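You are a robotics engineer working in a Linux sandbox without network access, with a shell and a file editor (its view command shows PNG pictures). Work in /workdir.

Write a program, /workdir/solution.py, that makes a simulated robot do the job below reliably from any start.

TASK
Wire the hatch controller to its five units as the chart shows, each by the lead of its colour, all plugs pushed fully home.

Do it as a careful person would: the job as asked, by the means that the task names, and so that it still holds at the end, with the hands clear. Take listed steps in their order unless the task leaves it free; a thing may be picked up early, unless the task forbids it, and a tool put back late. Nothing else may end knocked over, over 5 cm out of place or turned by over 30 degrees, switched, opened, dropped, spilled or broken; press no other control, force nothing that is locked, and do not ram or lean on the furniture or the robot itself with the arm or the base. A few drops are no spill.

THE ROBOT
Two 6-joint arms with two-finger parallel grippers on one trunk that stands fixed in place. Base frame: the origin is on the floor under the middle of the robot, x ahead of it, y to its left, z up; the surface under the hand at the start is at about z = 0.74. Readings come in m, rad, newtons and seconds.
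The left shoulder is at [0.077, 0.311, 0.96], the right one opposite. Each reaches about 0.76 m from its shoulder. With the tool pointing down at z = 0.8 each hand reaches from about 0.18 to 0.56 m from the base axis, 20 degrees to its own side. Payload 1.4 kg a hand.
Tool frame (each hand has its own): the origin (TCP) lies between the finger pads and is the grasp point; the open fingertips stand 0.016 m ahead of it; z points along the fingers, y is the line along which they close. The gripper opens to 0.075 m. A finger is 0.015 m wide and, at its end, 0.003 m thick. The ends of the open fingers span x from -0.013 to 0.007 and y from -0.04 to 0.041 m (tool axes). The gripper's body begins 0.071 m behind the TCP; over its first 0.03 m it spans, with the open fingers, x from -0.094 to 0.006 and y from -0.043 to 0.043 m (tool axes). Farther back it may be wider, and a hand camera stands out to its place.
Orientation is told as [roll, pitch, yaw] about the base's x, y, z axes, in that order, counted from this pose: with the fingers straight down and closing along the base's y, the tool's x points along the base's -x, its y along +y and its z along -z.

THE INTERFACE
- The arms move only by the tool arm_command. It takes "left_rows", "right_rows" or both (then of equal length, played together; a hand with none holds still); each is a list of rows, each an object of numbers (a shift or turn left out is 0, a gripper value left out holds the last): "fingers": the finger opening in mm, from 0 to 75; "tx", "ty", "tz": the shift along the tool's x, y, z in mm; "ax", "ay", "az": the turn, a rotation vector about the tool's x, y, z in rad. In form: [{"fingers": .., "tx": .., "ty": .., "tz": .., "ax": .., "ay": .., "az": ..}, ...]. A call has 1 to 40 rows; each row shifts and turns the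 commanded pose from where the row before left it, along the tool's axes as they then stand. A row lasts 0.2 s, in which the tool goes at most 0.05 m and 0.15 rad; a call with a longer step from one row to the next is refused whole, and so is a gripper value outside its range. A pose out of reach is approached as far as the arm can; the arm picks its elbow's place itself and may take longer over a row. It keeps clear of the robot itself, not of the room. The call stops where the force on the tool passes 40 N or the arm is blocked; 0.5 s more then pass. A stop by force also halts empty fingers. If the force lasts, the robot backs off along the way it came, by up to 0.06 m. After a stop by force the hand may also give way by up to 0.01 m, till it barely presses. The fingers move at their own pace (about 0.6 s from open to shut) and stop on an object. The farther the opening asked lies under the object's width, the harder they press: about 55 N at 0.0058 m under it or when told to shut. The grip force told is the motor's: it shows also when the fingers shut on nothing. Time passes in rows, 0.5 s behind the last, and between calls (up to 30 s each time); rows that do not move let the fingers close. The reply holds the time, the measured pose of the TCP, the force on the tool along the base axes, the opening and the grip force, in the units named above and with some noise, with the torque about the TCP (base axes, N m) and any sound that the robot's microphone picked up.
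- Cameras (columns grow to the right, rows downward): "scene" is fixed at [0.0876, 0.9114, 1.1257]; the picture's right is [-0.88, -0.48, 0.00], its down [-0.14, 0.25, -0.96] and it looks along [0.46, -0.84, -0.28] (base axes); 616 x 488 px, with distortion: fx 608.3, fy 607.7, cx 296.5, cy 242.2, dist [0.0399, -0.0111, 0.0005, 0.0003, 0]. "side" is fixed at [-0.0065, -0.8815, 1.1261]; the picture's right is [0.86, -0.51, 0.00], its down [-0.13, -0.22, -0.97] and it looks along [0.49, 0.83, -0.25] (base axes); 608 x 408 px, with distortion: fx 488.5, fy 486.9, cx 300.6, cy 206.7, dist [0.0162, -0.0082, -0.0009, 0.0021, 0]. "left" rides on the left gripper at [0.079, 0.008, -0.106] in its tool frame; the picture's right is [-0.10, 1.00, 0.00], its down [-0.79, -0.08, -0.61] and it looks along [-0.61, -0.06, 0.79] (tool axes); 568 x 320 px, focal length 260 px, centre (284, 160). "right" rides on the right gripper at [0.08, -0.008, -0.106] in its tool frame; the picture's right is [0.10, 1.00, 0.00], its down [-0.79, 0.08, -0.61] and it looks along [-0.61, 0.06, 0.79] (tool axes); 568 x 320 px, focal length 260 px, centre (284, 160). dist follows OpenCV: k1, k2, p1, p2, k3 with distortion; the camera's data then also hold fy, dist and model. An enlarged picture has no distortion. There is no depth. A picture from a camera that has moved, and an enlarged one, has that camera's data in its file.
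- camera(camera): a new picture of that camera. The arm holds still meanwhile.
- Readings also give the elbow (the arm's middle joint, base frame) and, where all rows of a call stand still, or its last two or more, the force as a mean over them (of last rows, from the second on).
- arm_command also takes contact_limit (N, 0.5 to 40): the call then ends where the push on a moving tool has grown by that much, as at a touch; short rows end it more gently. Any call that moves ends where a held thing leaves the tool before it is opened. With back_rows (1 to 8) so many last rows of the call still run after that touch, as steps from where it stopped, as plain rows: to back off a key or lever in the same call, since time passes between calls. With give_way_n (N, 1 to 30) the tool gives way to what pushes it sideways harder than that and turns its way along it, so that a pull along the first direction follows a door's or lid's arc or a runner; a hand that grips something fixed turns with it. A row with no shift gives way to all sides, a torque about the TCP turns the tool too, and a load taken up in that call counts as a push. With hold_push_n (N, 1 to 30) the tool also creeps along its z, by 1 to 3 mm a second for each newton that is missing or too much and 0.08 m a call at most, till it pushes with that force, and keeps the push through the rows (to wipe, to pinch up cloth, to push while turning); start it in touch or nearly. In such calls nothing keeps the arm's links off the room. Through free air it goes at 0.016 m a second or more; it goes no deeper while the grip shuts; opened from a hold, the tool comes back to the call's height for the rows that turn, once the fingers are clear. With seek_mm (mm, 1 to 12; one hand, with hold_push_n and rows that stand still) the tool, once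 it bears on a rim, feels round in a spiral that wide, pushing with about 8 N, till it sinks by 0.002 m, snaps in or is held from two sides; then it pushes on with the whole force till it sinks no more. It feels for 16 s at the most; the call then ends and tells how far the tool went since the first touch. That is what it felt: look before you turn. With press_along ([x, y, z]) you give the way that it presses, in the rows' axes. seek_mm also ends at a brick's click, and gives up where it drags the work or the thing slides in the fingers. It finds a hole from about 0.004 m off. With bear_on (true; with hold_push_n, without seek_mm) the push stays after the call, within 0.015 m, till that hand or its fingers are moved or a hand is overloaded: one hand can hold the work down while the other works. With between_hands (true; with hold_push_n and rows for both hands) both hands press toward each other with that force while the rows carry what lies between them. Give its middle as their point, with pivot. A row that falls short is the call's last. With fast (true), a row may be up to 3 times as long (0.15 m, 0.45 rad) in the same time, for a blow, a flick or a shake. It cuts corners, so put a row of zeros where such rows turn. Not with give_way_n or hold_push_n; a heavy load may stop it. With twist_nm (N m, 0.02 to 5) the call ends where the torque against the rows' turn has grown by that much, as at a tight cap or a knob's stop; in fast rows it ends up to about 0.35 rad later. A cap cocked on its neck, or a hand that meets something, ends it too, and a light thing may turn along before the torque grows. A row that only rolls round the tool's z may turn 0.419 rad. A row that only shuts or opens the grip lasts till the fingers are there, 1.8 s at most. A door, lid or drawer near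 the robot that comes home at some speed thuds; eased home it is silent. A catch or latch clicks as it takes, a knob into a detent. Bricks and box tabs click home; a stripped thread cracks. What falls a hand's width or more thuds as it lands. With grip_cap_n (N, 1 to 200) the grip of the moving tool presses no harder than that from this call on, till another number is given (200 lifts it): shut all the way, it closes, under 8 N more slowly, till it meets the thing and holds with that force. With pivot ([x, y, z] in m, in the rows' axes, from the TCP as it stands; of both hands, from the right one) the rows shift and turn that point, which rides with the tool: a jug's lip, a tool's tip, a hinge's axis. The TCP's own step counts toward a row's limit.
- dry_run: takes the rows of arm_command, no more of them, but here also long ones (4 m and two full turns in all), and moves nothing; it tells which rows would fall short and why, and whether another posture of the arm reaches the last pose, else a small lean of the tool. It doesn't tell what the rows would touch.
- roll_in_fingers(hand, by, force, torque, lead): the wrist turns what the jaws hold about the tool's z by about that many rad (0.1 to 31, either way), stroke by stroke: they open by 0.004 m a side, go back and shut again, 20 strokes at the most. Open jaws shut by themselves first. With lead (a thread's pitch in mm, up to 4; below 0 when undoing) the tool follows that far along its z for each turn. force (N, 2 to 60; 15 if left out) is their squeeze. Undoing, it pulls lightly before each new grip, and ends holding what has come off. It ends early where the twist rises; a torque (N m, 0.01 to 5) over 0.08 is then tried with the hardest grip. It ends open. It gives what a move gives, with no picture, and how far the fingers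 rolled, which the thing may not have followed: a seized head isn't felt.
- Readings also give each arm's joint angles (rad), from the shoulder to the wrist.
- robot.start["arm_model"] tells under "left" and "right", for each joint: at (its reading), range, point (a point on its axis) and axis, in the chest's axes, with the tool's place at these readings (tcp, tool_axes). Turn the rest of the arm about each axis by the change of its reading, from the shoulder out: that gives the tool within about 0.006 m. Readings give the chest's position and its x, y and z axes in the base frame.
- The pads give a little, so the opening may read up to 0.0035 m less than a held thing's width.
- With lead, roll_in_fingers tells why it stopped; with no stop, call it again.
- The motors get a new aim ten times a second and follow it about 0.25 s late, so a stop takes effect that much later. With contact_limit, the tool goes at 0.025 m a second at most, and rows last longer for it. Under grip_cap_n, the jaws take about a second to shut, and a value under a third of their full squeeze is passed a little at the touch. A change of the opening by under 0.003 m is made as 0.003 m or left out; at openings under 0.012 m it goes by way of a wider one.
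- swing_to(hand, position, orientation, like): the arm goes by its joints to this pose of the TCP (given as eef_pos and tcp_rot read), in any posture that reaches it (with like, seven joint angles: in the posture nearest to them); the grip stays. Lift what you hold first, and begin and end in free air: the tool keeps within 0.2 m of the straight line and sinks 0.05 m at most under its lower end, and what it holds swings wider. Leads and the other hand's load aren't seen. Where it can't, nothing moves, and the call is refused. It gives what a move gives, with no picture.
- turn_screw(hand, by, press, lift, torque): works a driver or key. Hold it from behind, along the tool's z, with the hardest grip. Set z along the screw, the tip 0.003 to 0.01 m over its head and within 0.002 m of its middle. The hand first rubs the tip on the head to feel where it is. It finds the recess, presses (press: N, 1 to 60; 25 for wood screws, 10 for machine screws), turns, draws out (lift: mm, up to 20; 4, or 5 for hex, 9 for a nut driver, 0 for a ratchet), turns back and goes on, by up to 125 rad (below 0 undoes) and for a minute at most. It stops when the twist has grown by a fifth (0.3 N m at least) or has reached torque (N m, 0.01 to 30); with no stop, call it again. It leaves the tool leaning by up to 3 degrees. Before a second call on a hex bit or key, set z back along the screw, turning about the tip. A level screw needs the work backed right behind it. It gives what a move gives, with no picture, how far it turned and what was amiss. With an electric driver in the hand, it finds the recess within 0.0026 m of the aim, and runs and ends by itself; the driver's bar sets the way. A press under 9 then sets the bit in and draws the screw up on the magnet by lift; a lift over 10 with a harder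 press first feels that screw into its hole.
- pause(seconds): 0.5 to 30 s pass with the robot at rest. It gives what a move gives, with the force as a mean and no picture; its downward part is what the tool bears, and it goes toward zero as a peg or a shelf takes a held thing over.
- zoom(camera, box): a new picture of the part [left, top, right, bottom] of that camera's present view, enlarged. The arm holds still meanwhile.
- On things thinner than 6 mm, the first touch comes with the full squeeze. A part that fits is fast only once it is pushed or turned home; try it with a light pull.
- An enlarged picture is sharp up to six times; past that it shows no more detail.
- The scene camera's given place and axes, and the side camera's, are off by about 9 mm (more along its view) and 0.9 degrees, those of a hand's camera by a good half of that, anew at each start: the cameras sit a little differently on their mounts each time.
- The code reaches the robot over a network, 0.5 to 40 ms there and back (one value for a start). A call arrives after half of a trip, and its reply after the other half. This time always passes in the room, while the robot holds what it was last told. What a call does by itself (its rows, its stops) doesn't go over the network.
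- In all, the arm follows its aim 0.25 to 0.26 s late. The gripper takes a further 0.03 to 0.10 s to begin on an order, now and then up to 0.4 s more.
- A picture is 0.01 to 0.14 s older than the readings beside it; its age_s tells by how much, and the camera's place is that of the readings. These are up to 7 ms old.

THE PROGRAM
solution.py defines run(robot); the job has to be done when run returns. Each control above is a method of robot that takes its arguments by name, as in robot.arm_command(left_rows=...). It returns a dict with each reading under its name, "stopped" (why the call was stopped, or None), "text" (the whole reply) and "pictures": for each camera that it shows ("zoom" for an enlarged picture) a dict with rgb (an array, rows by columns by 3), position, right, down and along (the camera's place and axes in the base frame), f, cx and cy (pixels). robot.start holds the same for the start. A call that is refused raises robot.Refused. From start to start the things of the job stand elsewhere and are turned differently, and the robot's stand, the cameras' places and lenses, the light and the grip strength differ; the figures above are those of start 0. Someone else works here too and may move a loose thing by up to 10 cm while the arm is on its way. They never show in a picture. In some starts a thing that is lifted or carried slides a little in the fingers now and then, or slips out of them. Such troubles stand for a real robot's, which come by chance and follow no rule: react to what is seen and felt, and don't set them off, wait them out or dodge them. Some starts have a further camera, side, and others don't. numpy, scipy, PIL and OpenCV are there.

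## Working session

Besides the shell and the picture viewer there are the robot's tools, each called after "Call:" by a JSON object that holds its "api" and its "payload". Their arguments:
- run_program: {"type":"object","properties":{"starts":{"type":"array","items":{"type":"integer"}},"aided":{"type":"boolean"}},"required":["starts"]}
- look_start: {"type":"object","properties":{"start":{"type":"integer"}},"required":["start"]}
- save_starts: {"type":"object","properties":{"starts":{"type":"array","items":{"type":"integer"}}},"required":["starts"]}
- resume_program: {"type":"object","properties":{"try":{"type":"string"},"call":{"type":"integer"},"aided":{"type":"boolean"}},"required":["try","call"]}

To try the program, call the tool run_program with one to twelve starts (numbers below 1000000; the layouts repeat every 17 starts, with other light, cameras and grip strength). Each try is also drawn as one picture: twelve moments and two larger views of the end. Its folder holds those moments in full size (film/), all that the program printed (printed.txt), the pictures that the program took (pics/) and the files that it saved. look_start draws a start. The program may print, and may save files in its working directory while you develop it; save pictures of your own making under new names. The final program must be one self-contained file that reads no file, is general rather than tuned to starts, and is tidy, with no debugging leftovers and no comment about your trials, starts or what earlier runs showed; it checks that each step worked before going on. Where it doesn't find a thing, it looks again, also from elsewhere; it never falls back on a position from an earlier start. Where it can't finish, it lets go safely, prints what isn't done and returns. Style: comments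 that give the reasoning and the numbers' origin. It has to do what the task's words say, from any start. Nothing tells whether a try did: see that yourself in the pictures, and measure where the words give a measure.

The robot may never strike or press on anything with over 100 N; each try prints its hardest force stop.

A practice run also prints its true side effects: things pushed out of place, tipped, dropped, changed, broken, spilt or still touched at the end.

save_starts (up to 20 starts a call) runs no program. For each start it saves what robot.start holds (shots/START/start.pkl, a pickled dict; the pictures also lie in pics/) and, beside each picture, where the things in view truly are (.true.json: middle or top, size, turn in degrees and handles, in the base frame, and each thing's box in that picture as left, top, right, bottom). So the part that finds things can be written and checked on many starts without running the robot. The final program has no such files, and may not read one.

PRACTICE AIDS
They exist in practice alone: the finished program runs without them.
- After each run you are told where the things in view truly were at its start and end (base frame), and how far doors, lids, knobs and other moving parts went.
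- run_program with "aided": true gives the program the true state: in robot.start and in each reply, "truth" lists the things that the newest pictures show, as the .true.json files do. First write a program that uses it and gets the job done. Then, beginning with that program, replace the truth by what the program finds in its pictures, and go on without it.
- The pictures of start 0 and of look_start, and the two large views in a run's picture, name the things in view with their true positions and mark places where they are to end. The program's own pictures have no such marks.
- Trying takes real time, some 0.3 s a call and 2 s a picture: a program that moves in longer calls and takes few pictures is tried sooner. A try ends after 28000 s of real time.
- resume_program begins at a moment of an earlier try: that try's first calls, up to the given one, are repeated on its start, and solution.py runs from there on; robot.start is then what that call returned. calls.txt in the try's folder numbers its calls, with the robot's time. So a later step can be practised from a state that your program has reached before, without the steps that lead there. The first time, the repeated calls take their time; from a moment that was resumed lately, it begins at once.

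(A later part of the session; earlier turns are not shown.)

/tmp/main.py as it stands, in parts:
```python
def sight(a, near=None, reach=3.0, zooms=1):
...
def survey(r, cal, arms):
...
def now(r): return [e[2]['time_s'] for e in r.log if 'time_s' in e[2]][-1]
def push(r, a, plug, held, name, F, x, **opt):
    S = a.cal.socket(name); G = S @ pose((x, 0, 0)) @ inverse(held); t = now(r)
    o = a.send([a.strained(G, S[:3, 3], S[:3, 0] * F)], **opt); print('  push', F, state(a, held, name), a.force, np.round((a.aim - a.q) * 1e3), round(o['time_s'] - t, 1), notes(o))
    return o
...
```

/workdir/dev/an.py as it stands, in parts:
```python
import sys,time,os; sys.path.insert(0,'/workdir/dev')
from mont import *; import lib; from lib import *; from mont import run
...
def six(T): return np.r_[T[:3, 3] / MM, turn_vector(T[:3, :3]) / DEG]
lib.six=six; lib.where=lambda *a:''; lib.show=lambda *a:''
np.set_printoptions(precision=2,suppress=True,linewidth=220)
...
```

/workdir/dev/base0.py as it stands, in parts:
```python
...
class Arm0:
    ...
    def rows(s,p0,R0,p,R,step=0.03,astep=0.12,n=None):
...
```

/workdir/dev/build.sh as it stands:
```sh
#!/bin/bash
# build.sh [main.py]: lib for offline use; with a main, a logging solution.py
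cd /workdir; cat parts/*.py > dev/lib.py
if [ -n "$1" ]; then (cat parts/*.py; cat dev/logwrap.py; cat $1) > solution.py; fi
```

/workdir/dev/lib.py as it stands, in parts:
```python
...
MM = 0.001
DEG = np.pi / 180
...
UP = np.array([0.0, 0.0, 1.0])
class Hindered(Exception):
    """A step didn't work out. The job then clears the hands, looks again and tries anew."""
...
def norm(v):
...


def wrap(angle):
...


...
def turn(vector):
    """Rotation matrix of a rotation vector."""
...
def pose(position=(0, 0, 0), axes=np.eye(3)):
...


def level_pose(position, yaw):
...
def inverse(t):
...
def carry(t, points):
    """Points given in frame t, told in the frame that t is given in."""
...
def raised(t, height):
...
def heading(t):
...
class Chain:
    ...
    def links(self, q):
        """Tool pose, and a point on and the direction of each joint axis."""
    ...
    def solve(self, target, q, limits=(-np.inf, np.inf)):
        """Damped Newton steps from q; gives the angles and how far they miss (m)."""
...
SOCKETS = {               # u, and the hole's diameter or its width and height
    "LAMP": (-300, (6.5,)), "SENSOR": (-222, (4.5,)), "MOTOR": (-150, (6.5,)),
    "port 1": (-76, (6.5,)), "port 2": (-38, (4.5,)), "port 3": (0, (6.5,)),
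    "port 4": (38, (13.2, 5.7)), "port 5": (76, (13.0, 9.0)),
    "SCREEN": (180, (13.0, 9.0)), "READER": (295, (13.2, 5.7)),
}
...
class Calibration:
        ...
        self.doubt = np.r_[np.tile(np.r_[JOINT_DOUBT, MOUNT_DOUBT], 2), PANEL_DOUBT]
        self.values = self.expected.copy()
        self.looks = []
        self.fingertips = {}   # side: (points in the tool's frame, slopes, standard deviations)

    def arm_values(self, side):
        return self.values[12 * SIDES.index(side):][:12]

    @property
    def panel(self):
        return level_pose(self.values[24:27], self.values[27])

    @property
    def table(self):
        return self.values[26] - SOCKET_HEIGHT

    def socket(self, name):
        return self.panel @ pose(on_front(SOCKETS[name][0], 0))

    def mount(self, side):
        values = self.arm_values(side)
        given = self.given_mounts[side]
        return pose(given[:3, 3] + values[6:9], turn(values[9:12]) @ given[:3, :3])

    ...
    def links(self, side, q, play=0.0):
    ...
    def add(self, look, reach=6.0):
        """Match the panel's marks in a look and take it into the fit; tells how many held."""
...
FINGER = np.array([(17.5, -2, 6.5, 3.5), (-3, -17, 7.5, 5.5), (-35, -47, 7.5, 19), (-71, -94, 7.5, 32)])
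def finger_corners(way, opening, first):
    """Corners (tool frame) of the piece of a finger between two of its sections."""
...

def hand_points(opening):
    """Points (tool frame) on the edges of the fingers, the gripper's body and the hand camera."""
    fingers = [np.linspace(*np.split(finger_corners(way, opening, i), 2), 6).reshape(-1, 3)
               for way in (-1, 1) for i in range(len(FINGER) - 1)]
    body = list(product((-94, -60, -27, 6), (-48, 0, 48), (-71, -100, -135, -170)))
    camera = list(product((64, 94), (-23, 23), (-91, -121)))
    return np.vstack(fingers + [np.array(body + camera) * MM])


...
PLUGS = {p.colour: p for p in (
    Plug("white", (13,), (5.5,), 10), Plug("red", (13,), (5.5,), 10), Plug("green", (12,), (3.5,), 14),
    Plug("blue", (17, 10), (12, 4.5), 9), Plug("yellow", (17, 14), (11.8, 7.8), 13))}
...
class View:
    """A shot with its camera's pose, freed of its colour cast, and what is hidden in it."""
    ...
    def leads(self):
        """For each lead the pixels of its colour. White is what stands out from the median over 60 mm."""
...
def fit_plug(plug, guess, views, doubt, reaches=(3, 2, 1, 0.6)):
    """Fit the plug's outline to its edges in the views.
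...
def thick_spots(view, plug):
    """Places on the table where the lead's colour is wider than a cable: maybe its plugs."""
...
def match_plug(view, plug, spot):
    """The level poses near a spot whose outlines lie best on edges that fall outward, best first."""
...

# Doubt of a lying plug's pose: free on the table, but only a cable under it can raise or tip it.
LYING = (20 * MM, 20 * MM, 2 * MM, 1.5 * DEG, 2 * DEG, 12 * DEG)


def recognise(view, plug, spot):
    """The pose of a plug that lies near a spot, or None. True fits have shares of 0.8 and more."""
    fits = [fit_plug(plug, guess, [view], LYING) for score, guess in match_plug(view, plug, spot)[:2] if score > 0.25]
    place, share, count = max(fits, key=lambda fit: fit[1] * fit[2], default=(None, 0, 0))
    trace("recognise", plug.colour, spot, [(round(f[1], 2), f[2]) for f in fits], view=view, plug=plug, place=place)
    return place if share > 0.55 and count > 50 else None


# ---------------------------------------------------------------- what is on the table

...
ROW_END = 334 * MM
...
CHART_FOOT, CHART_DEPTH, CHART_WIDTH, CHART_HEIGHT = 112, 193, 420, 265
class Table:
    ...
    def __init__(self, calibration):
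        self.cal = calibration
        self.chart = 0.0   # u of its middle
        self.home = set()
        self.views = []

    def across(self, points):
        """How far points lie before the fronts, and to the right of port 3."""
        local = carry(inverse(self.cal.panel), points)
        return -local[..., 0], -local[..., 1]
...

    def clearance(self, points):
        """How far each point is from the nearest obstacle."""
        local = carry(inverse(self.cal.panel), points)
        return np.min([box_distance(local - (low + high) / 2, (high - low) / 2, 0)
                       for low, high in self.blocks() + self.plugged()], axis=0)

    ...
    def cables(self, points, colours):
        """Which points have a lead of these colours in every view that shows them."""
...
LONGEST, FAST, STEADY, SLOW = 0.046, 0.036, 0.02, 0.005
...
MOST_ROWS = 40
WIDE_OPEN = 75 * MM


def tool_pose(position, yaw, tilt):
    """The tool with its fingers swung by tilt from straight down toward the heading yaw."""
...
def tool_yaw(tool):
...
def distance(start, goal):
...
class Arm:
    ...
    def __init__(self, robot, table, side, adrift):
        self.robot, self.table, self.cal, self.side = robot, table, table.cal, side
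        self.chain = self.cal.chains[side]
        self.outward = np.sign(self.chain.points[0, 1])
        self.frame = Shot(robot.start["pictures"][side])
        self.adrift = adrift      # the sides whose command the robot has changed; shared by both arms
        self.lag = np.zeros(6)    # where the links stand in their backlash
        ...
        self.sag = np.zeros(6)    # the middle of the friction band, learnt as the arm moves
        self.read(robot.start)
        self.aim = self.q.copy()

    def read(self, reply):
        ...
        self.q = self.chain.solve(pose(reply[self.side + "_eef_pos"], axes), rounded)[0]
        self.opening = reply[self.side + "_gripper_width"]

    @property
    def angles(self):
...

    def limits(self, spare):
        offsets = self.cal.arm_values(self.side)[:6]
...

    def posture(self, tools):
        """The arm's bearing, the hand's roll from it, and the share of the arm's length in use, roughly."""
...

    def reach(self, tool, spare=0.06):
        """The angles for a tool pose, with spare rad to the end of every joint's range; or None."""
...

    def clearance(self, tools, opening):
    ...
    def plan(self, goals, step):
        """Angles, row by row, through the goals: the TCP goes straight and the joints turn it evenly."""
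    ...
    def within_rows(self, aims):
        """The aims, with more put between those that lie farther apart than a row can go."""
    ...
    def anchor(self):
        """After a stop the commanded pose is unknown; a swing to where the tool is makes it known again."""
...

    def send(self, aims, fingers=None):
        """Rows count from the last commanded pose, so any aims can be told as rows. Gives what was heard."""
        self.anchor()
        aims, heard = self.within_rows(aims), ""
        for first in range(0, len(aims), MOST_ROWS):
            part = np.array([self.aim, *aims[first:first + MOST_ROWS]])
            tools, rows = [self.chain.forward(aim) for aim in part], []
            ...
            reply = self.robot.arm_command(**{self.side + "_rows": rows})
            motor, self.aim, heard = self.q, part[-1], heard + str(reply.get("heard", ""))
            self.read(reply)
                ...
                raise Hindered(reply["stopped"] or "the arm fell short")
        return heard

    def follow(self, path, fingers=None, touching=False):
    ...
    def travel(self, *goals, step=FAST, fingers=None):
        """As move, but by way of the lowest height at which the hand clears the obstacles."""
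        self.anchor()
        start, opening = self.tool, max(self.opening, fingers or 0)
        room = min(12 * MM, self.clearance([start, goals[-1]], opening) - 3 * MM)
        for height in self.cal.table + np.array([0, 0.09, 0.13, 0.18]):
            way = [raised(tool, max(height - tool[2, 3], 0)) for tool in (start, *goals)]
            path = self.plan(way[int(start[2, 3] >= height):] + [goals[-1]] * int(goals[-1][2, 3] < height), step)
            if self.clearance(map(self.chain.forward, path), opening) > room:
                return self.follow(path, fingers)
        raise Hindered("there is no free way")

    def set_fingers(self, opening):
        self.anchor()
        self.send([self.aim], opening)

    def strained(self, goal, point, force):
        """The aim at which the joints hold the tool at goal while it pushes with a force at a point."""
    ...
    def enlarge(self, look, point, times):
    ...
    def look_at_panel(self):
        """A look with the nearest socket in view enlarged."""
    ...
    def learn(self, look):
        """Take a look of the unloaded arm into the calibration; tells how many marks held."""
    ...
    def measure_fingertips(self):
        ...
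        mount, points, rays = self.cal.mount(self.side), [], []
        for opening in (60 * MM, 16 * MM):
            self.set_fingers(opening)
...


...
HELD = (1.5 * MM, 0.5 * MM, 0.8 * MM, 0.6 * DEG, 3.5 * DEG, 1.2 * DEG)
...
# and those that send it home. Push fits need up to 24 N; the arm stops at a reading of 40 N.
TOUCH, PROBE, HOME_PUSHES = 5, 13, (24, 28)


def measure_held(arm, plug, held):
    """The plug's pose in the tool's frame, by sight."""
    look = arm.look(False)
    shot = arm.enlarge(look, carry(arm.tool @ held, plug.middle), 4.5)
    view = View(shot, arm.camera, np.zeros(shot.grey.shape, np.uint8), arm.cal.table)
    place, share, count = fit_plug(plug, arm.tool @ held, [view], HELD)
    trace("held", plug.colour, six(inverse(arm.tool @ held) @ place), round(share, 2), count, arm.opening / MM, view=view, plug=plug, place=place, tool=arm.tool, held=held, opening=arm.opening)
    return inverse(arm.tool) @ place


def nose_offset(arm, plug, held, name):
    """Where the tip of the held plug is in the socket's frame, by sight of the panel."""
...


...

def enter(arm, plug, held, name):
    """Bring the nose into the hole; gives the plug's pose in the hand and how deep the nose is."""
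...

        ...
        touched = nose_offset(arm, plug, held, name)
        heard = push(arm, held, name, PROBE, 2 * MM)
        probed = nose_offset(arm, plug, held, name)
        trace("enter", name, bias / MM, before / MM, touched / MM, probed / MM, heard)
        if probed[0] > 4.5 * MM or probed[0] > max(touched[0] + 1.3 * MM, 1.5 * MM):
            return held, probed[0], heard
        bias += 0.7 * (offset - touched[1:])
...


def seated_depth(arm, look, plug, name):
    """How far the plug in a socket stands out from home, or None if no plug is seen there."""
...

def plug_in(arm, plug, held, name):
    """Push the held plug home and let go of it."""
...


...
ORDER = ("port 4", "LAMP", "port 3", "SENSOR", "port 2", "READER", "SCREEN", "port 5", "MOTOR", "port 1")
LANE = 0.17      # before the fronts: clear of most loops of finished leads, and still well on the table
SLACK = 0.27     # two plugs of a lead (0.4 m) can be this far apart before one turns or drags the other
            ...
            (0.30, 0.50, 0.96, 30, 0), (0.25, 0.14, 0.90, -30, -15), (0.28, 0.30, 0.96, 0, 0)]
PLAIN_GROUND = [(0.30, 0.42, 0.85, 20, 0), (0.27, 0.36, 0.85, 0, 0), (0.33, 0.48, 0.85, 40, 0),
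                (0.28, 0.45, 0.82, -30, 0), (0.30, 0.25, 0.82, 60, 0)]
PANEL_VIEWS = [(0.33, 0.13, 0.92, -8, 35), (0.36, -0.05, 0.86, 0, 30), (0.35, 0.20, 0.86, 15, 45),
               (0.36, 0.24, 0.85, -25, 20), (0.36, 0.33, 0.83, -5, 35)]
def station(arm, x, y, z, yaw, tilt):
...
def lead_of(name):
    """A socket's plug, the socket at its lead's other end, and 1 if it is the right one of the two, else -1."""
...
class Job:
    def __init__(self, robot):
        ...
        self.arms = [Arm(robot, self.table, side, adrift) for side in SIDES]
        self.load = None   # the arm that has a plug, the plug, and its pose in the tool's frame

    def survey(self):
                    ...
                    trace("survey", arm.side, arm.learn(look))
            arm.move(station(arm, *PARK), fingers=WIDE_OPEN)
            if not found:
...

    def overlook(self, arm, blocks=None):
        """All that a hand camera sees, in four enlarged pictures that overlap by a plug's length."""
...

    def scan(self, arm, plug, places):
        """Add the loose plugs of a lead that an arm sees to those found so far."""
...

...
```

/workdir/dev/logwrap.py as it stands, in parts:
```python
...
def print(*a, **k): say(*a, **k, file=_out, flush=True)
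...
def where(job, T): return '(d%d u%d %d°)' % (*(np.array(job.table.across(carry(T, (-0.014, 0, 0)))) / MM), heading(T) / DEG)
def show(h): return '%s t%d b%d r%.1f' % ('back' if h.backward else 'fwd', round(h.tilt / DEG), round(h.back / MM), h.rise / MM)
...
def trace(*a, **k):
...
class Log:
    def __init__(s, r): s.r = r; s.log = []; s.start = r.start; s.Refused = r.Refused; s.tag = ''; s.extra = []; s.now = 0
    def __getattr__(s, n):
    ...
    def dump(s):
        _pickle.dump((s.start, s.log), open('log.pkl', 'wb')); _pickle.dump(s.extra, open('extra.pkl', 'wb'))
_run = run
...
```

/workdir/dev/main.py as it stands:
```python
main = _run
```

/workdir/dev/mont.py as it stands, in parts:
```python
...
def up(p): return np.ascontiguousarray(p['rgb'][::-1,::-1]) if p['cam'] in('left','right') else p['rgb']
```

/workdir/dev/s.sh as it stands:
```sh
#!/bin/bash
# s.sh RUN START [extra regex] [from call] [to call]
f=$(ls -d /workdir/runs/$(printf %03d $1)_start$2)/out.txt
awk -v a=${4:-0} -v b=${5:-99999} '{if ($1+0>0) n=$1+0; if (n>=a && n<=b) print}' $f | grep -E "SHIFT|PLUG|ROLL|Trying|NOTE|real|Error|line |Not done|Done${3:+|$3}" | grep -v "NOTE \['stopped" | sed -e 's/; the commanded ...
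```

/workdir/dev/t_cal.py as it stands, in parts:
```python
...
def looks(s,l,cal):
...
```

View /workdir/view/a.png

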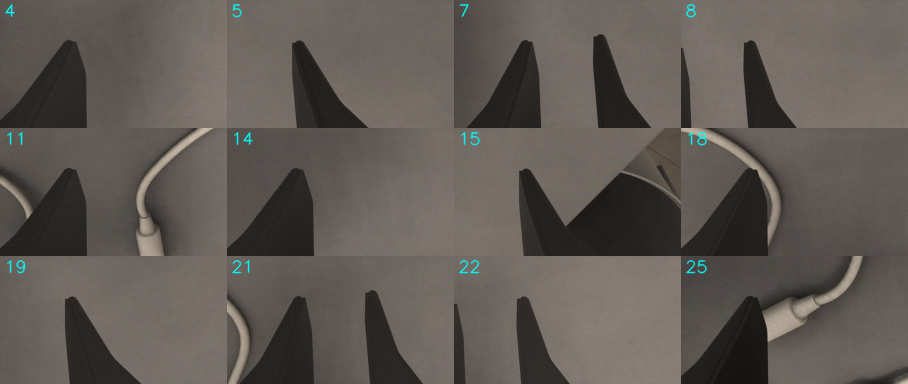

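```bash
cd /workdir && cp -r parts dev/parts_011 && rm -f dev/sfm*.pkl && cat > dev/ed.py <<'EOF'
def sub(name, old, new, count=1):
    import glob
    f = glob.glob(f'/workdir/parts/{name}*')[0]; s = open(f).read()
    assert s.count(old) >= 1, (name, old[:60])
    assert count != 1 or s.count(old) == 1, (name, 'many', old[:60])
    open(f, 'w').write(s.replace(old, new))
def between(name, first, last, new):
    """replace from the start of `first` up to (not including) `last`; last=None -> to the end"""
    import glob
    f = glob.glob(f'/workdir/parts/{name}*')[0]; s = open(f).read()
    a = s.index(first); b = len(s) if last is None else s.index(last, a + 1)
    open(f, 'w').write(s[:a] + new + s[b:])
EOF
python3 - <<'EOF'
import sys; sys.path.insert(0,'/workdir/dev')
from ed import *
# ---- arm
sub('50', '''WIDE_OPEN = 75 * MM
''', '''# The robot refuses to bring a hand into its stand, a block out to these x, |y| and z, or this near
# to its own upper arm. Both were mapped with dry runs, and hold about 10 mm to spare.
STAND, ELBOW_ROOM = np.array([0.175, 0.46, 0.86]), 60 * MM
OPEN_HAND = hand_points(75 * MM)
''')
sub('50', '''        self.read(robot.start)
''', '''        self.heard = ""
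        self.read(robot.start)
''')
sub('50', '''        self.opening = reply[self.side + "_gripper_width"]
''', '''        self.opening = reply[self.side + "_gripper_width"]
        self.heard += str(reply.get("heard", ""))
''')
between('50', '    def limits(self', '    def posture', '''    @property
    def offsets(self):
        return self.cal.arm_values(self.side)[:6]

    def limits(self, spare):
        return self.chain.low + self.offsets + spare, self.chain.high + self.offsets - spare

''')
between('50', '    def reach(self', '    def clearance', '''    def usage(self, tools):
        """A quick guess, for many poses at once, of the share of the arm's range that they use up."""
        _, roll, stretch = self.posture(tools)
        camera = tools[..., :3, :3] @ CAMERA_CORNERS.T + tools[..., :3, 3:]
        off_stand = (np.abs(camera) - STAND[:, None]).max(axis=-2).min(axis=-1)
        # Folded to about a quarter of its length, the arm brings the camera up to its shoulder.
        return np.max([np.abs(roll) / self.chain.high[5], stretch, 1.27 - stretch, 1 - off_stand / 0.2], axis=0)

    def room_to_robot(self, angles):
        tool, pivots, _ = self.chain.links(angles - self.offsets)
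        points = carry(tool, OPEN_HAND)
        limb = np.vstack([np.linspace(pivots[0] - 0.1 * UP, pivots[1], 6), np.linspace(pivots[1], pivots[2], 10)])
        return min((np.abs(points) - STAND).max(axis=1).min(), norm(points[:, None] - limb).min() - ELBOW_ROOM)

    def reach(self, tool, spare=0.06):
        """The angles for a tool pose, with spare rad to the end of every joint's range; or None."""
        bearing, roll, _ = self.posture(tool)
        seed = np.array([bearing * self.chain.axes[0, 2], 0.8, 1.6, 0.8, 1.57, roll * self.chain.axes[5, 2]])
        angles, miss = self.chain.solve(tool, seed, self.limits(spare))
        return angles if miss < 0.1 * MM and self.room_to_robot(angles) > (spare - 0.1) * 0.1 else None

''')
between('50', '    def send(self', '            part = np.array', '''    def send(self, aims, fingers=None):
        """Rows count from the last commanded pose, so any aims can be told as rows."""
        self.anchor()
        aims = self.within_rows(aims)
        for first in range(0, len(aims), MOST_ROWS):
''')
sub('50', '''motor, self.aim, heard = self.q, part[-1], heard + str(reply.get("heard", ""))''', 'motor, self.aim = self.q, part[-1]')
sub('50', '''        return heard
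''', '')
between('50', '        start, opening = self.tool, max', '    def set_fingers', '''        start, opening = self.tool, max(self.opening, fingers or 0)
        room = min(12 * MM, self.clearance([start, goals[-1]], opening) - 3 * MM)
        own_room = min(self.room_to_robot(self.angles), 0) - 5 * MM
        for height in self.cal.table + np.array([0, 0.09, 0.13, 0.18]):
            way = [raised(tool, max(height - tool[2, 3], 0)) for tool in (start, *goals)]
            path = self.plan(way[int(start[2, 3] >= height):] + [goals[-1]] * int(goals[-1][2, 3] < height), step)
            if (self.clearance(map(self.chain.forward, path), opening) > room
                    and min(map(self.room_to_robot, path)) > own_room):
                return self.follow(path, fingers)
        raise Hindered("there is no free way")

''')
sub('50', 'for opening in (60 * MM, 16 * MM):', 'for opening in (60 * MM, 32 * MM):   # wide enough not to take one finger for the other')
between('35', 'def hand_points', None, '''CAMERA_CORNERS = np.array(list(product((64, 94), (-23, 23), (-91, -121)))) * MM   # 15 mm round its place


def hand_points(opening):
    """Points (tool frame) on the edges of the fingers, the gripper's body and the hand camera."""
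    fingers = [np.linspace(*np.split(finger_corners(way, opening, i), 2), 6).reshape(-1, 3)
               for way in (-1, 1) for i in range(len(FINGER) - 1)]
    body = np.array(list(product((-94, -60, -27, 6), (-48, 0, 48), (-71, -100, -135, -170)))) * MM
    return np.vstack(fingers + [body, CAMERA_CORNERS])
''')
# ---- plugs
between('40', '# Doubt of a lying', None, '''# Doubt of a lying plug's pose: free on the table, but only a cable under it can raise or tip it.
LYING = (20 * MM, 20 * MM, 2 * MM, 1.5 * DEG, 2 * DEG, 12 * DEG)
# From afar its size in the picture tells too little of its height, so it is taken to lie flat.
FLAT = (20 * MM, 20 * MM, 0.2 * MM, 0.5 * DEG, 0.5 * DEG, 12 * DEG)


def recognise(view, plug, spot, doubt):
    """The pose of a plug that lies near a spot and the share of its outline that agrees; or None, 0."""
    fits = [fit_plug(plug, guess, [view], doubt) for score, guess in match_plug(view, plug, spot)[:2] if score > 0.25]
    place, share, count = max(fits, key=lambda fit: fit[1] * fit[2], default=(None, 0, 0))
    trace("recognise", plug.colour, spot, [(round(f[1], 2), f[2]) for f in fits], view=view, plug=plug, place=place)
    return (place, share) if share > 0.55 and count > 50 else (None, 0)
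''')
# ---- table
sub('45', '''        self.views = []

''', '''        self.views = []
        self.sighting = None   # the pose of the plug that a hand has last looked at closely
        self.phantoms = []     # spots at which a close look found no plug after all

''')
EOF
cat > parts/60_grip.py <<'EOF'


# ---------------------------------------------------------------- taking up and laying down a plug

PAD = np.array([1.0, 0, 12.5]) * MM   # where a fingertip that is down on the table meets a grip's side
# The fingers lean toward the nose by tilt, or toward the cable if backward, and meet the grip back
# from its face.
Hold = namedtuple("Hold", "backward tilt back")
# To plug in, the fingers must lean and keep back far enough to pass under the boxes' upper edges.
PLUGGING_HOLDS = [Hold(False, tilt * DEG, back * MM) for back in (16, 19, 22, 14) for tilt in (35, 39, 31)]
MOVING_HOLDS = [[Hold(backward, tilt * DEG, back * MM) for back in (14, 19, 9, 23, 5)]
                for tilt in (10, 0, 20, 28, -12, 35, 41, -24) for backward in (False, True)]
HOVER = 50 * MM     # over a plug, from where the hand camera sees it between the fingers
LEEWAY = 5 * MM     # between each open finger and the grip
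CARRY = 60 * MM     # over the table: above the plugs that are home, yet no height to fall from
SPARE = 0.12        # rad that a plan keeps to the joints' limits, for what a closer look will change


def holding(plug, hold):
    """The tool's pose in the plug's frame; the fingers end 0.5 mm over the plug's underside."""
    tool = tool_pose((0, 0, 0), np.pi * hold.backward, hold.tilt)
    lowest = carry(tool, np.array([(6, 0, 17), (-1, 0, 17)]) * MM)[:, 2].min()
    return pose((-hold.back - carry(tool, PAD)[0], 0, 0.5 * MM - plug.height / 2 - lowest)) @ tool


def cable_in_the_way(table, plug, place, back):
    """The share of the ground on which the fingers come down and shut that a cable covers, high or low."""
    beside = [[(x * MM - back, way * (plug.width / 2 + y * MM), z + 2.5 * MM)
               for x in range(-6, 7, 2) for y in (3, 5, 7, 9) for way in (-1, 1)]
              for z in (-plug.height / 2, plug.height / 2)]
    return table.cables(carry(place, beside), PLUGS).mean(axis=1).max()


def choose_hold(arm, plug, place, holds, spare=SPARE):
    """The first of the holds that the arm can take from straight above, or None."""
    for hold in holds:
        tools = [raised(place @ holding(plug, hold), height) for height in np.linspace(0, CARRY, 5)]
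        if (arm.usage(tools[0]) < 1.1 and arm.clearance(tools, plug.width + 2 * LEEWAY) > 40 * MM * spare
                and all(arm.reach(tool, spare) is not None for tool in (tools[0], tools[-1]))):
            return hold
    return None


def look_closely(arm, plug, expected):
    """Where a plug lies, by the camera of the hand over it. Its roll is left out: the fingers undo that."""
    table, look, spot = arm.table, arm.look_at_panel(), carry(expected, plug.middle)
    arm.learn(look)
    view = table.view(look, arm.enlarge(look, spot, 3))
    place, share, count = fit_plug(plug, expected, [view], LYING, (5, 3, 2, 1, 0.6))
    trace("close", plug.colour, round(share, 2), count, six(inverse(expected) @ place), view=view, plug=plug, place=place)
    if share < 0.75 or count < 50:   # a true fit has a share of 0.8 or more, unless a cable hides a part
        spots = [spot] + [other for other in thick_spots(view, plug) if 8 * MM < norm(other - spot) < 35 * MM]
        place, _ = max((recognise(view, plug, other, LYING) for other in spots), key=lambda fit: fit[1])
    table.views.append(view)
    table.sighting = place
    if place is None:
        table.phantoms.append(spot)
        raise Hindered(f"the {plug.colour} plug isn't where it seemed to be")
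    return place @ pose(axes=turn((-np.arctan2(place[2, 1], place[2, 2]), 0, 0)))


def take(arm, plug, place, holds):
    """Shut the fingers on a plug's grip, where the least cable is; gives its pose in the tool's frame."""
    opening = plug.width + 2 * LEEWAY
    arm.travel(raised(place @ holding(plug, choose_hold(arm, plug, place, holds)), HOVER), fingers=opening)
    for _ in range(3):
        first = look_closely(arm, plug, place)
        cable = {back: cable_in_the_way(arm.table, plug, first, back) for back in {hold.back for hold in holds}}
        hold = choose_hold(arm, plug, first, sorted(holds, key=lambda h: round(cable[h.back], 1)), 0.08)
        if hold is None:
            break
        trace("hold", show(hold), {round(b / MM): round(float(c), 2) for b, c in sorted(cable.items())})
        relative = holding(plug, hold)
        arm.travel(raised(first @ relative, HOVER / 2), step=STEADY)
        place = look_closely(arm, plug, first)
        if norm((first - place)[:3, 3]) < LEEWAY:
            arm.move(place @ relative, step=SLOW, touching=True)
            trace("down", (inverse(place) @ arm.tool @ inverse(relative))[:3, 3] / MM)
            arm.table.sighting = None
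            arm.set_fingers(0)
            trace("width", (arm.opening - plug.width) / MM)
            if has_grip(arm, plug):
                held = inverse(relative)   # the fingers have centred the plug and turned it their way
                held[[0, 2], 3] = (inverse(arm.tool) @ place)[[0, 2], 3]
                return held
            arm.set_fingers(opening)
            holds = [other for other in holds if other.back != hold.back]
        arm.move(raised(arm.tool, HOVER - (arm.tool - place @ relative)[2, 3]), step=STEADY)
    raise Hindered(f"the fingers get no clean hold of the {plug.colour} plug")


def has_grip(arm, plug):
    """The pads give by up to 3.5 mm; a cable alone reads 5 mm at most, one beside the grip 3 mm more than it."""
    return -3.5 * MM < arm.opening - plug.width < 0.8 * MM


def lift(arm):
    if arm.tool[2, 3] < arm.cal.table + CARRY - 5 * MM:
        arm.move(raised(arm.tool, arm.cal.table + CARRY - arm.tool[2, 3]), step=STEADY)


def bring(arm, plug, held, goal):
    """Carry the held plug to over a goal."""
    lift(arm)
    arm.travel(raised(goal, arm.cal.table + CARRY - goal[2, 3]) @ inverse(held), step=0.028)
    if not has_grip(arm, plug):
        raise Hindered(f"the {plug.colour} plug has slipped out")


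def lay_down(arm, plug, held, goal):
    bring(arm, plug, held, goal)
    arm.learn(arm.look_at_panel())
    goal = raised(goal, arm.cal.table + plug.height / 2 + MM - goal[2, 3])
    arm.move(raised(goal, 10 * MM) @ inverse(held), goal @ inverse(held), step=STEADY, touching=True)
    arm.set_fingers(plug.width + 2 * LEEWAY)


# A cable droops from about 80 mm behind a held plug's face, and reaches 0.44 m from there to the
# other plug. Held 0.39 m high, it leaves that plug on the table, where it can't swing, and draws it
# along only 0.15 m behind, so that it cuts no corner and climbs over other cables.
DROOP, TOW_HEIGHT, TRAIL = 80 * MM, 0.39, 0.15
TOW_LANE = 0.19   # before the fronts; the table ends at 0.24 to 0.28


def aloft(arm, held, point, roll):
    """The tool pose that holds the cable as near to a point as it can, pitched as little as the wrist needs."""
    base = arm.chain.points[0]
    radius = norm((point - base)[:2])
    for nudge, pitch in product(sorted(np.arange(-0.2, 0.21, 0.02), key=abs), np.arange(0, 91, 6) * DEG):
        target = position = point + (point - base) * (1, 1, 0) * nudge / radius
        for _ in range(4):
            tool = (level_pose(position, np.arctan2(*(position - base)[1::-1]))
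                    @ pose(axes=turn((0, -pitch, 0))) @ tool_pose((0, 0, 0), roll, 0))
            position = position + target - carry(tool @ held, (-DROOP, 0, 0))
        if norm((tool[:3, 3] - base)[:2]) > 0.17 and arm.reach(tool, SPARE) is not None:
            return tool
    raise Hindered("the arm can't hold the lead high enough")


def tow(arm, held, mate, goal):
    """Draw the held plug's mate round the end of the row and along its front, to a lead's length from the goal."""
    table = arm.table
    (depth, _), (right, goal_right) = table.across([mate[:3, 3], goal[:3, 3]])
    way, beside = np.sign(right), ROW_END + 60 * MM
    first_roll, last_roll = (arm.posture(tool)[1] for tool in (arm.tool, goal @ inverse(held)))
    corners = [(*table.across(arm.tool[:3, 3]), TOW_HEIGHT - 0.05, first_roll)]
    if abs(right) < beside:
        corners.append((depth + 0.04, way * (beside + TRAIL), TOW_HEIGHT, first_roll))
    lane = np.linspace(way * (beside + 0.06), goal_right + way * 0.25, 4)
    corners += [(TOW_LANE, along, TOW_HEIGHT, np.clip(last_roll, -1.3, 1.3)) for along in lane]
    # It comes down over the lane, so that the slack falls away from the row.
    corners.append((TOW_LANE, goal_right + way * 0.06, 0.14, last_roll))
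    lift(arm)
    arm.travel(*[aloft(arm, held, table.spot(*corner), roll) for *corner, roll in corners], step=0.028)
EOF
python3 - <<'EOF'
import sys; sys.path.insert(0,'/workdir/dev')
from ed import *
between('70','def measure_held','def nose_offset','''def measure_held(arm, plug, held):
    """The plug's pose in the tool's frame, by sight. If it isn't found in place, it may have slid."""
    look = arm.look(False)
    shot = arm.enlarge(look, carry(arm.tool @ held, plug.middle), 4)
    view = View(shot, arm.camera, np.zeros(shot.grey.shape, np.uint8), arm.cal.table)
    place, share, count = fit_plug(plug, arm.tool @ held, [view], HELD)
    trace("held", plug.colour, six(inverse(arm.tool @ held) @ place), round(share, 2), count, arm.opening / MM, view=view, plug=plug, place=place, tool=arm.tool, held=held, opening=arm.opening)
    return inverse(arm.tool) @ place


''')
between('70','def push(','def enter','''def push(arm, name, force, advance):
    """Push along the socket's axis, following the plug by advance, and ease off.

    The joints are springs, so a force is commanded as the aims that it would take.
    """
    socket, start = arm.cal.socket(name), arm.tool
    rising = np.linspace(0, 1, 7)[1:]
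    course = [(share, TOUCH + (force - TOUCH) * share) for share in rising] + [(1, force)] * 2
    course += [(1, force + (TOUCH - force) * share) for share in rising[1::2]]
    try:
        arm.send([arm.strained(pose(socket[:3, 0] * advance * share) @ start, socket[:3, 3], socket[:3, 0] * load)
                  for share, load in course])
    except Hindered:   # a hard push on a plug that is home can count as blocked; what follows checks on it
        arm.anchor()


''')
sub('70','''        heard = push(arm, held, name, PROBE, 2 * MM)
''','''        push(arm, name, PROBE, 2 * MM)
''')
sub('70','probed / MM, heard)','probed / MM, arm.heard)')
sub('70','return held, probed[0], heard','return held, probed[0]')
between('70','def plug_in',None,'''def latched(arm):
    return arm.heard.rfind("snap") > arm.heard.rfind("pop")


def plug_in(arm, plug, held, name):
    """Push the held plug home, let go of it and see that it stays; if it stands out, take it and push again."""
    bring(arm, plug, held, arm.cal.socket(name) @ pose((-plug.nose - 30 * MM, 0, 0)))
    arm.heard = ""
    held, depth = enter(arm, plug, held, name)
    for _ in range(2):
        for force in HOME_PUSHES:
            push(arm, name, force, max(plug.nose - depth, 0))
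            if latched(arm):
                break
            depth = nose_offset(arm, plug, held, name)[0]
            trace("NOSNAP", force, (depth - plug.nose) / MM, arm.heard)
        arm.send([arm.q + arm.sag])
        if not latched(arm) and depth < plug.nose - HOME:
            raise Hindered(f"the {plug.colour} plug sticks in {name}")
        arm.set_fingers(plug.width + 2 * LEEWAY)
        arm.move(pose((-3 * MM, 0, HOVER)) @ arm.tool, step=STEADY)
        look = arm.look_at_panel()
        arm.learn(look)
        short = seated_depth(arm, look, plug, name)
        if short is None:
            break
        if short < HOME:
            return arm.table.home.add(name)
        arm.heard, depth = "", plug.nose - short
        arm.move(arm.cal.socket(name) @ pose((-short, 0, 0)) @ inverse(held), step=SLOW)
        arm.set_fingers(0)
    raise Hindered(f"the {plug.colour} plug isn't home in {name}")
''')
sub('70','''TOUCH, PROBE, HOME_PUSHES = 5, 13, (24, 28)
''','''TOUCH, PROBE, HOME_PUSHES = 5, 13, (24, 28)
HOME = 1.5 * MM   # twice the error of a plug's depth as it is seen
''')
between('80','LANE = 0.17','PLAIN_GROUND','''LANE = 0.17   # the farthest before the fronts that a plug is laid: still well on the table
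# Where the hand cameras look from: x, y outward, z of the TCP, yaw outward and tilt in degrees.
# Parked, the shut fingers hide only the chart.
PARK = (0.22, 0.44, 1.0, -26, 10)
LOOKOUTS = [(0.45, 0.42, 0.95, -12, 5), (0.28, 0.10, 0.96, -10, 0), (0.46, 0.49, 0.92, -55, 5),
            (0.26, 0.14, 0.90, -30, -15), (0.30, 0.50, 0.96, 30, 0), (0.28, 0.30, 0.96, 0, 0)]
''')
sub('80','''arm.move(station(arm, *PARK), fingers=WIDE_OPEN)''','''arm.move(station(arm, *PARK), fingers=0)''')
between('80','    def scan(self',None,'''    def scan(self, arm, plug, found):
        """Add the loose plugs of a lead that an arm sees to those found so far, as (pose, share that agrees)."""
        look, views = self.overlook(arm)
        tried = list(self.table.phantoms)
        for spot in (spot for view in views for spot in thick_spots(view, plug)):
            known = tried + [carry(place, plug.middle) for place, share in found if share > 0.75]
            depth, right = self.table.across(spot)
            on_chart = depth < -CHART_FOOT * MM and abs(right - self.table.chart * MM) < CHART_WIDTH * MM / 2
            if (norm((spot - arm.chain.points[0])[:2]) < 0.72 and spot[1] * arm.outward > -0.12
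                    and depth < 0.29 and not on_chart and all(norm(spot - other) > 15 * MM for other in known)):
                tried.append(spot)
                place, share = recognise(self.table.view(look, arm.enlarge(look, spot, 6)), plug, spot, FLAT)
                if place is not None:
                    same = [fit for fit in found if norm(carry(place - fit[0], plug.middle)) < 11 * MM]
                    found[:] = [fit for fit in found if all(fit is not other for other in same)]
                    found.append(max(same + [(place, share)], key=lambda fit: fit[1]))
        return sum(view.leads[plug.colour].sum() for view in views)

    def find(self, plug, count):
        """The poses of a lead's loose plugs. Looks from other places too while some are missing."""
        table = self.table
        found = [] if table.sighting is None else [(table.sighting, 1.0)]
        table.views, table.sighting = [], None
        seen = {arm: self.scan(arm, plug, found) for arm in self.arms}
        for pair in zip(LOOKOUTS[::2], LOOKOUTS[1::2]):
            for arm in sorted(self.arms, key=seen.get, reverse=True):
                for lookout in pair:
                    if len(found) < count:
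                        trace("LOOKOUT", arm.side, lookout)
                        arm.travel(station(arm, *lookout))
                        self.scan(arm, plug, found)
                self.park(arm)
        if not found:
            table.phantoms = []
            raise Hindered(f"no loose {plug.colour} plug is to be seen")
        trace("FOUND", plug.colour, *[where(self, place) + "%.2f" % share for place, share in found], truth(self, plug))
        return [place for place, _ in sorted(found, key=lambda fit: -fit[1])[:count]]

    def park(self, arm):
        if distance(arm.tool, station(arm, *PARK)) > 0.03:
            lift(arm)
            arm.travel(station(arm, *PARK))
            arm.set_fingers(0)

    def pluggers(self, name):
        """The arms that can push a plug into a socket, the nearer first. The elbow must stay bent."""
        tool = self.cal.socket(name) @ holding(lead_of(name)[0], PLUGGING_HOLDS[0])
        arms = sorted(self.arms, key=lambda arm: arm.posture(tool)[2])
        return [arm for arm in arms if arm is arms[0] or arm.posture(tool)[2] < 0.93]

    def places_to_lay(self, plug, mate):
        """Poses on the table in front of the row and beside it, and what cables near them cost."""
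        cell = 3 * MM
        depth, right = np.meshgrid(np.arange(-0.12, LANE + 0.05, cell), np.arange(-0.52, 0.52, cell))
        ground = self.table.spot(depth, right, 2.5 * MM)
        others = [colour for colour in PLUGS if colour != plug.colour]
        taken = np.any([self.table.cables(ground + height * MM * UP, others) for height in (0, 8, 16)], axis=0)
        for name in self.table.home:   # from a socket, a cable runs straight and high for 0.1 m
            taken |= (np.abs(right - SOCKETS[name][0] * MM) < cell) & (depth < 0.1)
        if mate is not None:
            taken |= norm(ground - carry(mate, plug.middle)) < 25 * MM
        room = cv2.distanceTransform((~taken).astype(np.uint8), cv2.DIST_L2, 0) * cell
        ground, room, depth = (a[::5, ::5] for a in (ground, room, depth))
        fit = (depth < LANE + 5 * MM) & (np.abs(ground[..., 1]) < 0.48) & (self.table.clearance(ground) > 50 * MM)
        turns = np.array([level_pose((0, 0, 0), yaw) @ pose(-plug.middle) for yaw in np.arange(0, 360, 10) * DEG])
        places = np.tile(turns, (fit.sum(), 1, 1, 1))
        places[..., :3, 3] += ground[fit][:, None] + (plug.height / 2 - 2.5 * MM) * UP
        crowding = 4 * np.maximum(35 * MM - room[fit], 0)
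        return places.reshape(-1, 4, 4), np.repeat(crowding, len(turns))

    def staging_cost(self, name, mate, goals):
        """How ill places suit a plug that is then to be taken to its socket, counted as a distance (m)."""
        plug, other, _ = lead_of(name)
        middles = (goals @ np.r_[plug.middle, 1])[:, :3]
        depth, right = self.table.across(middles)
        apart = np.zeros(len(goals)) if mate is None else right - self.table.across(mate[:3, 3])[1]
        # A lead is a springy U. It turns a plug that is let go to within 30 degrees of pointing away
        # from its mate by about 160 degrees for each metre that lies between them.
        sprung = -160 * DEG * np.clip(apart, -0.36, 0.36)
        laid = wrap(tool_yaw(goals) - sprung)
        swing = Rotation.from_rotvec((np.clip(laid, -30 * DEG, 30 * DEG) / 2 - laid)[:, None] * UP).as_matrix()
        rests = goals.copy()
        rests[:, :3, :3] = swing @ goals[:, :3, :3]
        rests[:, :3, 3] = middles - rests[:, :3, :3] @ plug.middle
        usage = np.min([arm.usage(rests @ holding(plug, PLUGGING_HOLDS[0])) for arm in self.pluggers(name)], axis=0)
        cost = (0.6 * np.maximum(usage - 0.8, 0) + 0.025 * np.abs(laid) + 0.3 * np.abs(depth - 0.11)
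                + 0.1 * np.abs(right - SOCKETS[name][0] * MM))
        return cost + (other in self.table.home) * 3 * np.maximum(np.hypot(depth, apart) - 0.34, 0)

    def best_move(self, plug, place, goals, costs):
        """The cheapest of the goals to which a hand can take a plug: (cost, arm, holds, goal), or None."""
        moves = []
        for arm, (rank, holds) in product(self.arms, enumerate(MOVING_HOLDS)):
            hold = choose_hold(arm, plug, place, holds)
            if hold is None:
                continue
            tools = goals @ holding(plug, hold)
            likely = np.flatnonzero(arm.usage(tools) < 0.96)
            for i in likely[np.argsort(costs[likely])][:60]:
                if arm.clearance([tools[i]], 30 * MM) > 12 * MM and choose_hold(arm, plug, goals[i], [hold], 0.16):
                    moves.append((costs[i] + rank * MM, arm, holds, goals[i]))
                    break
        return min(moves, key=lambda move: move[0], default=None)

    def pick_up(self, arm, plug, place, holds):
        self.mishaps += 1
        held = take(arm, plug, place, holds)
        self.load, self.mishaps = (arm, plug, held), 0
        return held

    def behind(self, place):
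        """Whether a plug would catch on the row if it were dragged straight to the middle."""
        depth, right = self.table.across(place[:3, 3])
        return depth < 0 or depth < 0.12 and abs(right) > ROW_END

    def shift(self, plug, place, mate, move):
        cost, arm, holds, goal = move
        trace("SHIFT", plug.colour, arm.side, where(self, place), "->", where(self, goal), round(cost, 3), show(holds[0]))
        held = self.pick_up(arm, plug, place, holds)
        if mate is not None and self.behind(mate):
            tow(arm, held, mate, goal)
        lay_down(arm, plug, held, goal)

    def advance(self, name):
        """Look, and do the next thing toward having a socket's plug home."""
        plug, other, end = lead_of(name)
        socket_right = SOCKETS[name][0] * MM
        places = self.find(plug, 1 if other in self.table.home else 2)
        # The right plug goes to the right socket, so that the cable doesn't cross itself. A lead from
        # behind the row makes a half turn on its way, which exchanges its sides.
        towed = len(places) > 1 and all(map(self.behind, places))
        places.sort(key=lambda place: end * self.table.across(place[:3, 3])[1], reverse=not towed)
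        if len(places) > 1 and name == ORDER[0] and self.table.across(places[1][:3, 3])[1] < socket_right + 25 * MM:
            # The other plug has to wait, and would be buried under the next leads: it goes to its own side.
            goals, costs = self.places_to_lay(plug, places[0])
            depth, right = self.table.across(goals[:, :3, 3])
            costs += np.hypot(depth - 0.07, right - socket_right - 0.06) + 0.05 * np.abs(tool_yaw(goals))
            move = self.best_move(plug, places[1], goals, costs + (right < socket_right + 40 * MM))
            if move and move[0] < 1 and self.mishaps < 2:
                return self.shift(plug, places[1], places[0], move)
        for place, mate in zip(places, places[::-1] if len(places) > 1 else [None]):
            if (mate is None or not self.behind(mate)) and self.mishaps % 3 < 2:
                for arm in self.pluggers(name):
                    if choose_hold(arm, plug, place, PLUGGING_HOLDS):
                        trace("PLUG", name, plug.colour, arm.side, where(self, place))
                        return plug_in(arm, plug, self.pick_up(arm, plug, place, PLUGGING_HOLDS), name)
            goals, costs = self.places_to_lay(plug, mate)
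            costs += self.staging_cost(name, self.cal.socket(other) if other in self.table.home else mate, goals)
            move = self.best_move(plug, place, goals, costs)
            if move:
                return self.shift(plug, place, mate, move)
        raise Hindered(f"the {plug.colour} plug lies where no hand can take it")

    def put_back(self):
        """Lay a plug that a hand still holds on the nearest free ground."""
        arm, plug, held = self.load
        arm.anchor()
        if has_grip(arm, plug):
            place = arm.tool @ held
            if abs(self.table.across(place[:3, 3])[0]) < 25 * MM:   # its nose may be in a socket
                arm.move(pose(-25 * MM * place[:3, 0]) @ arm.tool, step=0.01, touching=True)
            goals, costs = self.places_to_lay(plug, None)
            costs += norm((goals - place)[:, :3, 3]) + 0.1 * np.abs(wrap(tool_yaw(goals) - heading(place)))
            costs += arm.usage(goals @ inverse(held)) > 0.9
            for goal in goals[np.argsort(costs)[:200]]:
                tool = goal @ inverse(held)
                if arm.clearance([tool], 30 * MM) > 12 * MM and arm.reach(tool, SPARE) is not None:
                    return lay_down(arm, plug, held, goal)
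            raise Hindered(f"there is no place for the {plug.colour} plug")

    def clear_hands(self):
        if self.load:
            arm, plug, _ = self.load
            persist(self.put_back)
            if arm.opening < plug.width + LEEWAY:
                persist(arm.set_fingers, plug.width + 2 * LEEWAY)
            self.load = None
        for arm in self.arms:
            persist(self.park, arm)

    def inspect(self):
        """Strike from the plugs that are home those that no camera sees there."""
        doubtful = set(self.table.home)
        for place, arm in product(INSPECTIONS, self.arms):
            near = [name for name in ORDER if name in doubtful and self.pluggers(name)[0] is arm]
            if near:
                arm.travel(station(arm, *place))
                look = arm.look_at_panel()
                arm.learn(look)
                for name in near:
                    short = seated_depth(arm, look, lead_of(name)[0], name)
                    if short is not None and short < HOME:
                        doubtful.remove(name)
                self.park(arm)
        self.table.home -= doubtful

    def wire(self):
        self.survey()
        for _ in range(3):
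            for name in ORDER:
                self.mishaps, self.table.sighting, self.table.phantoms = 0, None, []
                for _ in range(7):
                    if name not in self.table.home:
                        checkpoint(self, name)
                        attempt(self.advance, name)
                        self.clear_hands()
            attempt(self.inspect)
            self.clear_hands()
            if len(self.table.home) == len(ORDER):
                break


def attempt(step, *arguments):
    try:
        step(*arguments)
        return True
    except Hindered as trouble:
        print(f"Trying anew: {trouble}.")
        return False


def persist(step, *arguments):
    return any(attempt(step, *arguments) for _ in range(3))


def run(robot):
    job = Job(robot)
    attempt(job.wire)
    missing = [f"{lead_of(name)[0].colour} in {name}" for name in ORDER if name not in job.table.home]
    print("Not done: " + ", ".join(missing) + "." if missing else "Done: all ten plugs are seen to be home.")
''')
sub('80','''PANEL_VIEWS = [''','''INSPECTIONS = [(0.40, 0.15, 0.93, 0, 22), (0.40, 0.28, 0.90, 0, 30), (0.40, 0.04, 0.90, 0, 30)]
PANEL_VIEWS = [''')
sub('80','''        self.load = None   # the arm that has a plug, the plug, and its pose in the tool's frame
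''','''        self.load = None   # the arm that has taken a plug, the plug, and its pose in the tool's frame
        self.mishaps = 0   # tries in a row at which no plug was taken up
''')
EOF
cat >> dev/logwrap.py <<'EOF'
class Abort(Exception): pass
_tries = {}
def truth(job, plug):
    P = {}
    for n, k, d, *_ in _L.log[::-1]:
        if n not in ('camera', 'zoom'): break
        for t in d.get('truth', []):
            if t['name'] == plug.colour + ' plug': P[tuple(np.round(t['centre'], 2))] = t
    return ' '.join('T[d%d u%d z%d %d°]' % (*(np.array(job.table.across(t['centre'])) / MM), (t['centre'][2] - 0.7395) / MM, (t['yaw'] + 270) % 360 - 180) for t in P.values())
def checkpoint(job, name):
    _tries[name] = _tries.get(name, 0) + 1
    c = job.cal
    _L.states[len(_L.log)] = _pickle.dumps(dict(values=c.values, fingertips=c.fingertips, looks=[(k.side, k.q, k.opening, k.marks, k.play) for k in c.looks[:12] + c.looks[12:][-30:]], chart=job.table.chart, home=job.table.home, arms=[{n: getattr(a, n) for n in ('lag', 'play', 'sag', 'aim', 'q', 'opening')} for a in job.arms], adrift=job.arms[0].adrift))
    if _tries[name] > MAX_TRIES: raise Abort(name)
MAX_TRIES = 6
EOF
sed -i "s/s.extra = \[\]; s.now = 0/s.extra = []; s.now = 0; s.states = {}/; s/_pickle.dump(s.extra, open('extra.pkl', 'wb'))/_pickle.dump(s.extra, open('extra.pkl', 'wb')); _pickle.dump(s.states, open('states.pkl', 'wb'))/; s/def show(h): .*/def show(h): return '%s t%d b%d' % ('back' if h.backward else 'fwd', round(h.tilt \/ DEG), round(h.back \/ MM))/" dev/logwrap.py
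sed -i "s/lib.six=six;/lib.six=six; lib.truth=lambda *a:''; lib.checkpoint=lambda *a:None;/" dev/an.py
sed -i 's/SHIFT|PLUG|ROLL/SHIFT|PLUG|FOUND|LOOKOUT|NOSNAP|Abort|ROLL/' dev/s.sh
dev/build.sh dev/main.py; python3 -c "
import pickle; d=pickle.load(open('/workdir/shots/0/start.pkl','rb')); print(d.keys())"; head -c 600 shots/0/pics/000_left.true.json
```

```text
dict_keys(['stopped', 'text', 'time_s', 'left_eef_pos', 'left_tcp_rot', 'left_wrist_force', 'left_moment', 'left_gripper_width', 'left_grasp_force', 'left_joint angles', 'left_elbow', 'right_eef_pos', 'right_tcp_rot', 'right_wrist_force', 'right_moment', 'right_gripper_width', 'right_grasp_force', 'right_joint angles', 'right_elbow', 'chest position', 'chest axes', 'pictures', 'arm_model'])
{"time_s": 0.0, "things": [{"name": "red lead", "centre": [0.741, -0.307, 0.743], "corners": [[0.724, -0.226, 0.742], [0.64, -0.293, 0.746], [0.765, -0.396, 0.742], [0.805, -0.319, 0.742]], "top_z": 0.746, "box": [0, 254, 13, 285]}, {"name": "red plug", "centre": [0.621, -0.303, 0.746], "size": [0.013, 0.013, 0.048], "yaw": 119.0, "tilt": 90, "foot_top_z": [0.74, 0.753]}, {"name": "red plug", "centre": [0.65, -0.356, 0.746], "size": [0.013, 0.013, 0.048], "yaw": 119.0, "tilt": 90, "foot_top_z": [0.74, 0.753]}, {"name": "green lead", "centre": [0.275, -0.258, 0.742], "corners": [[0.348, -0.209,
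```

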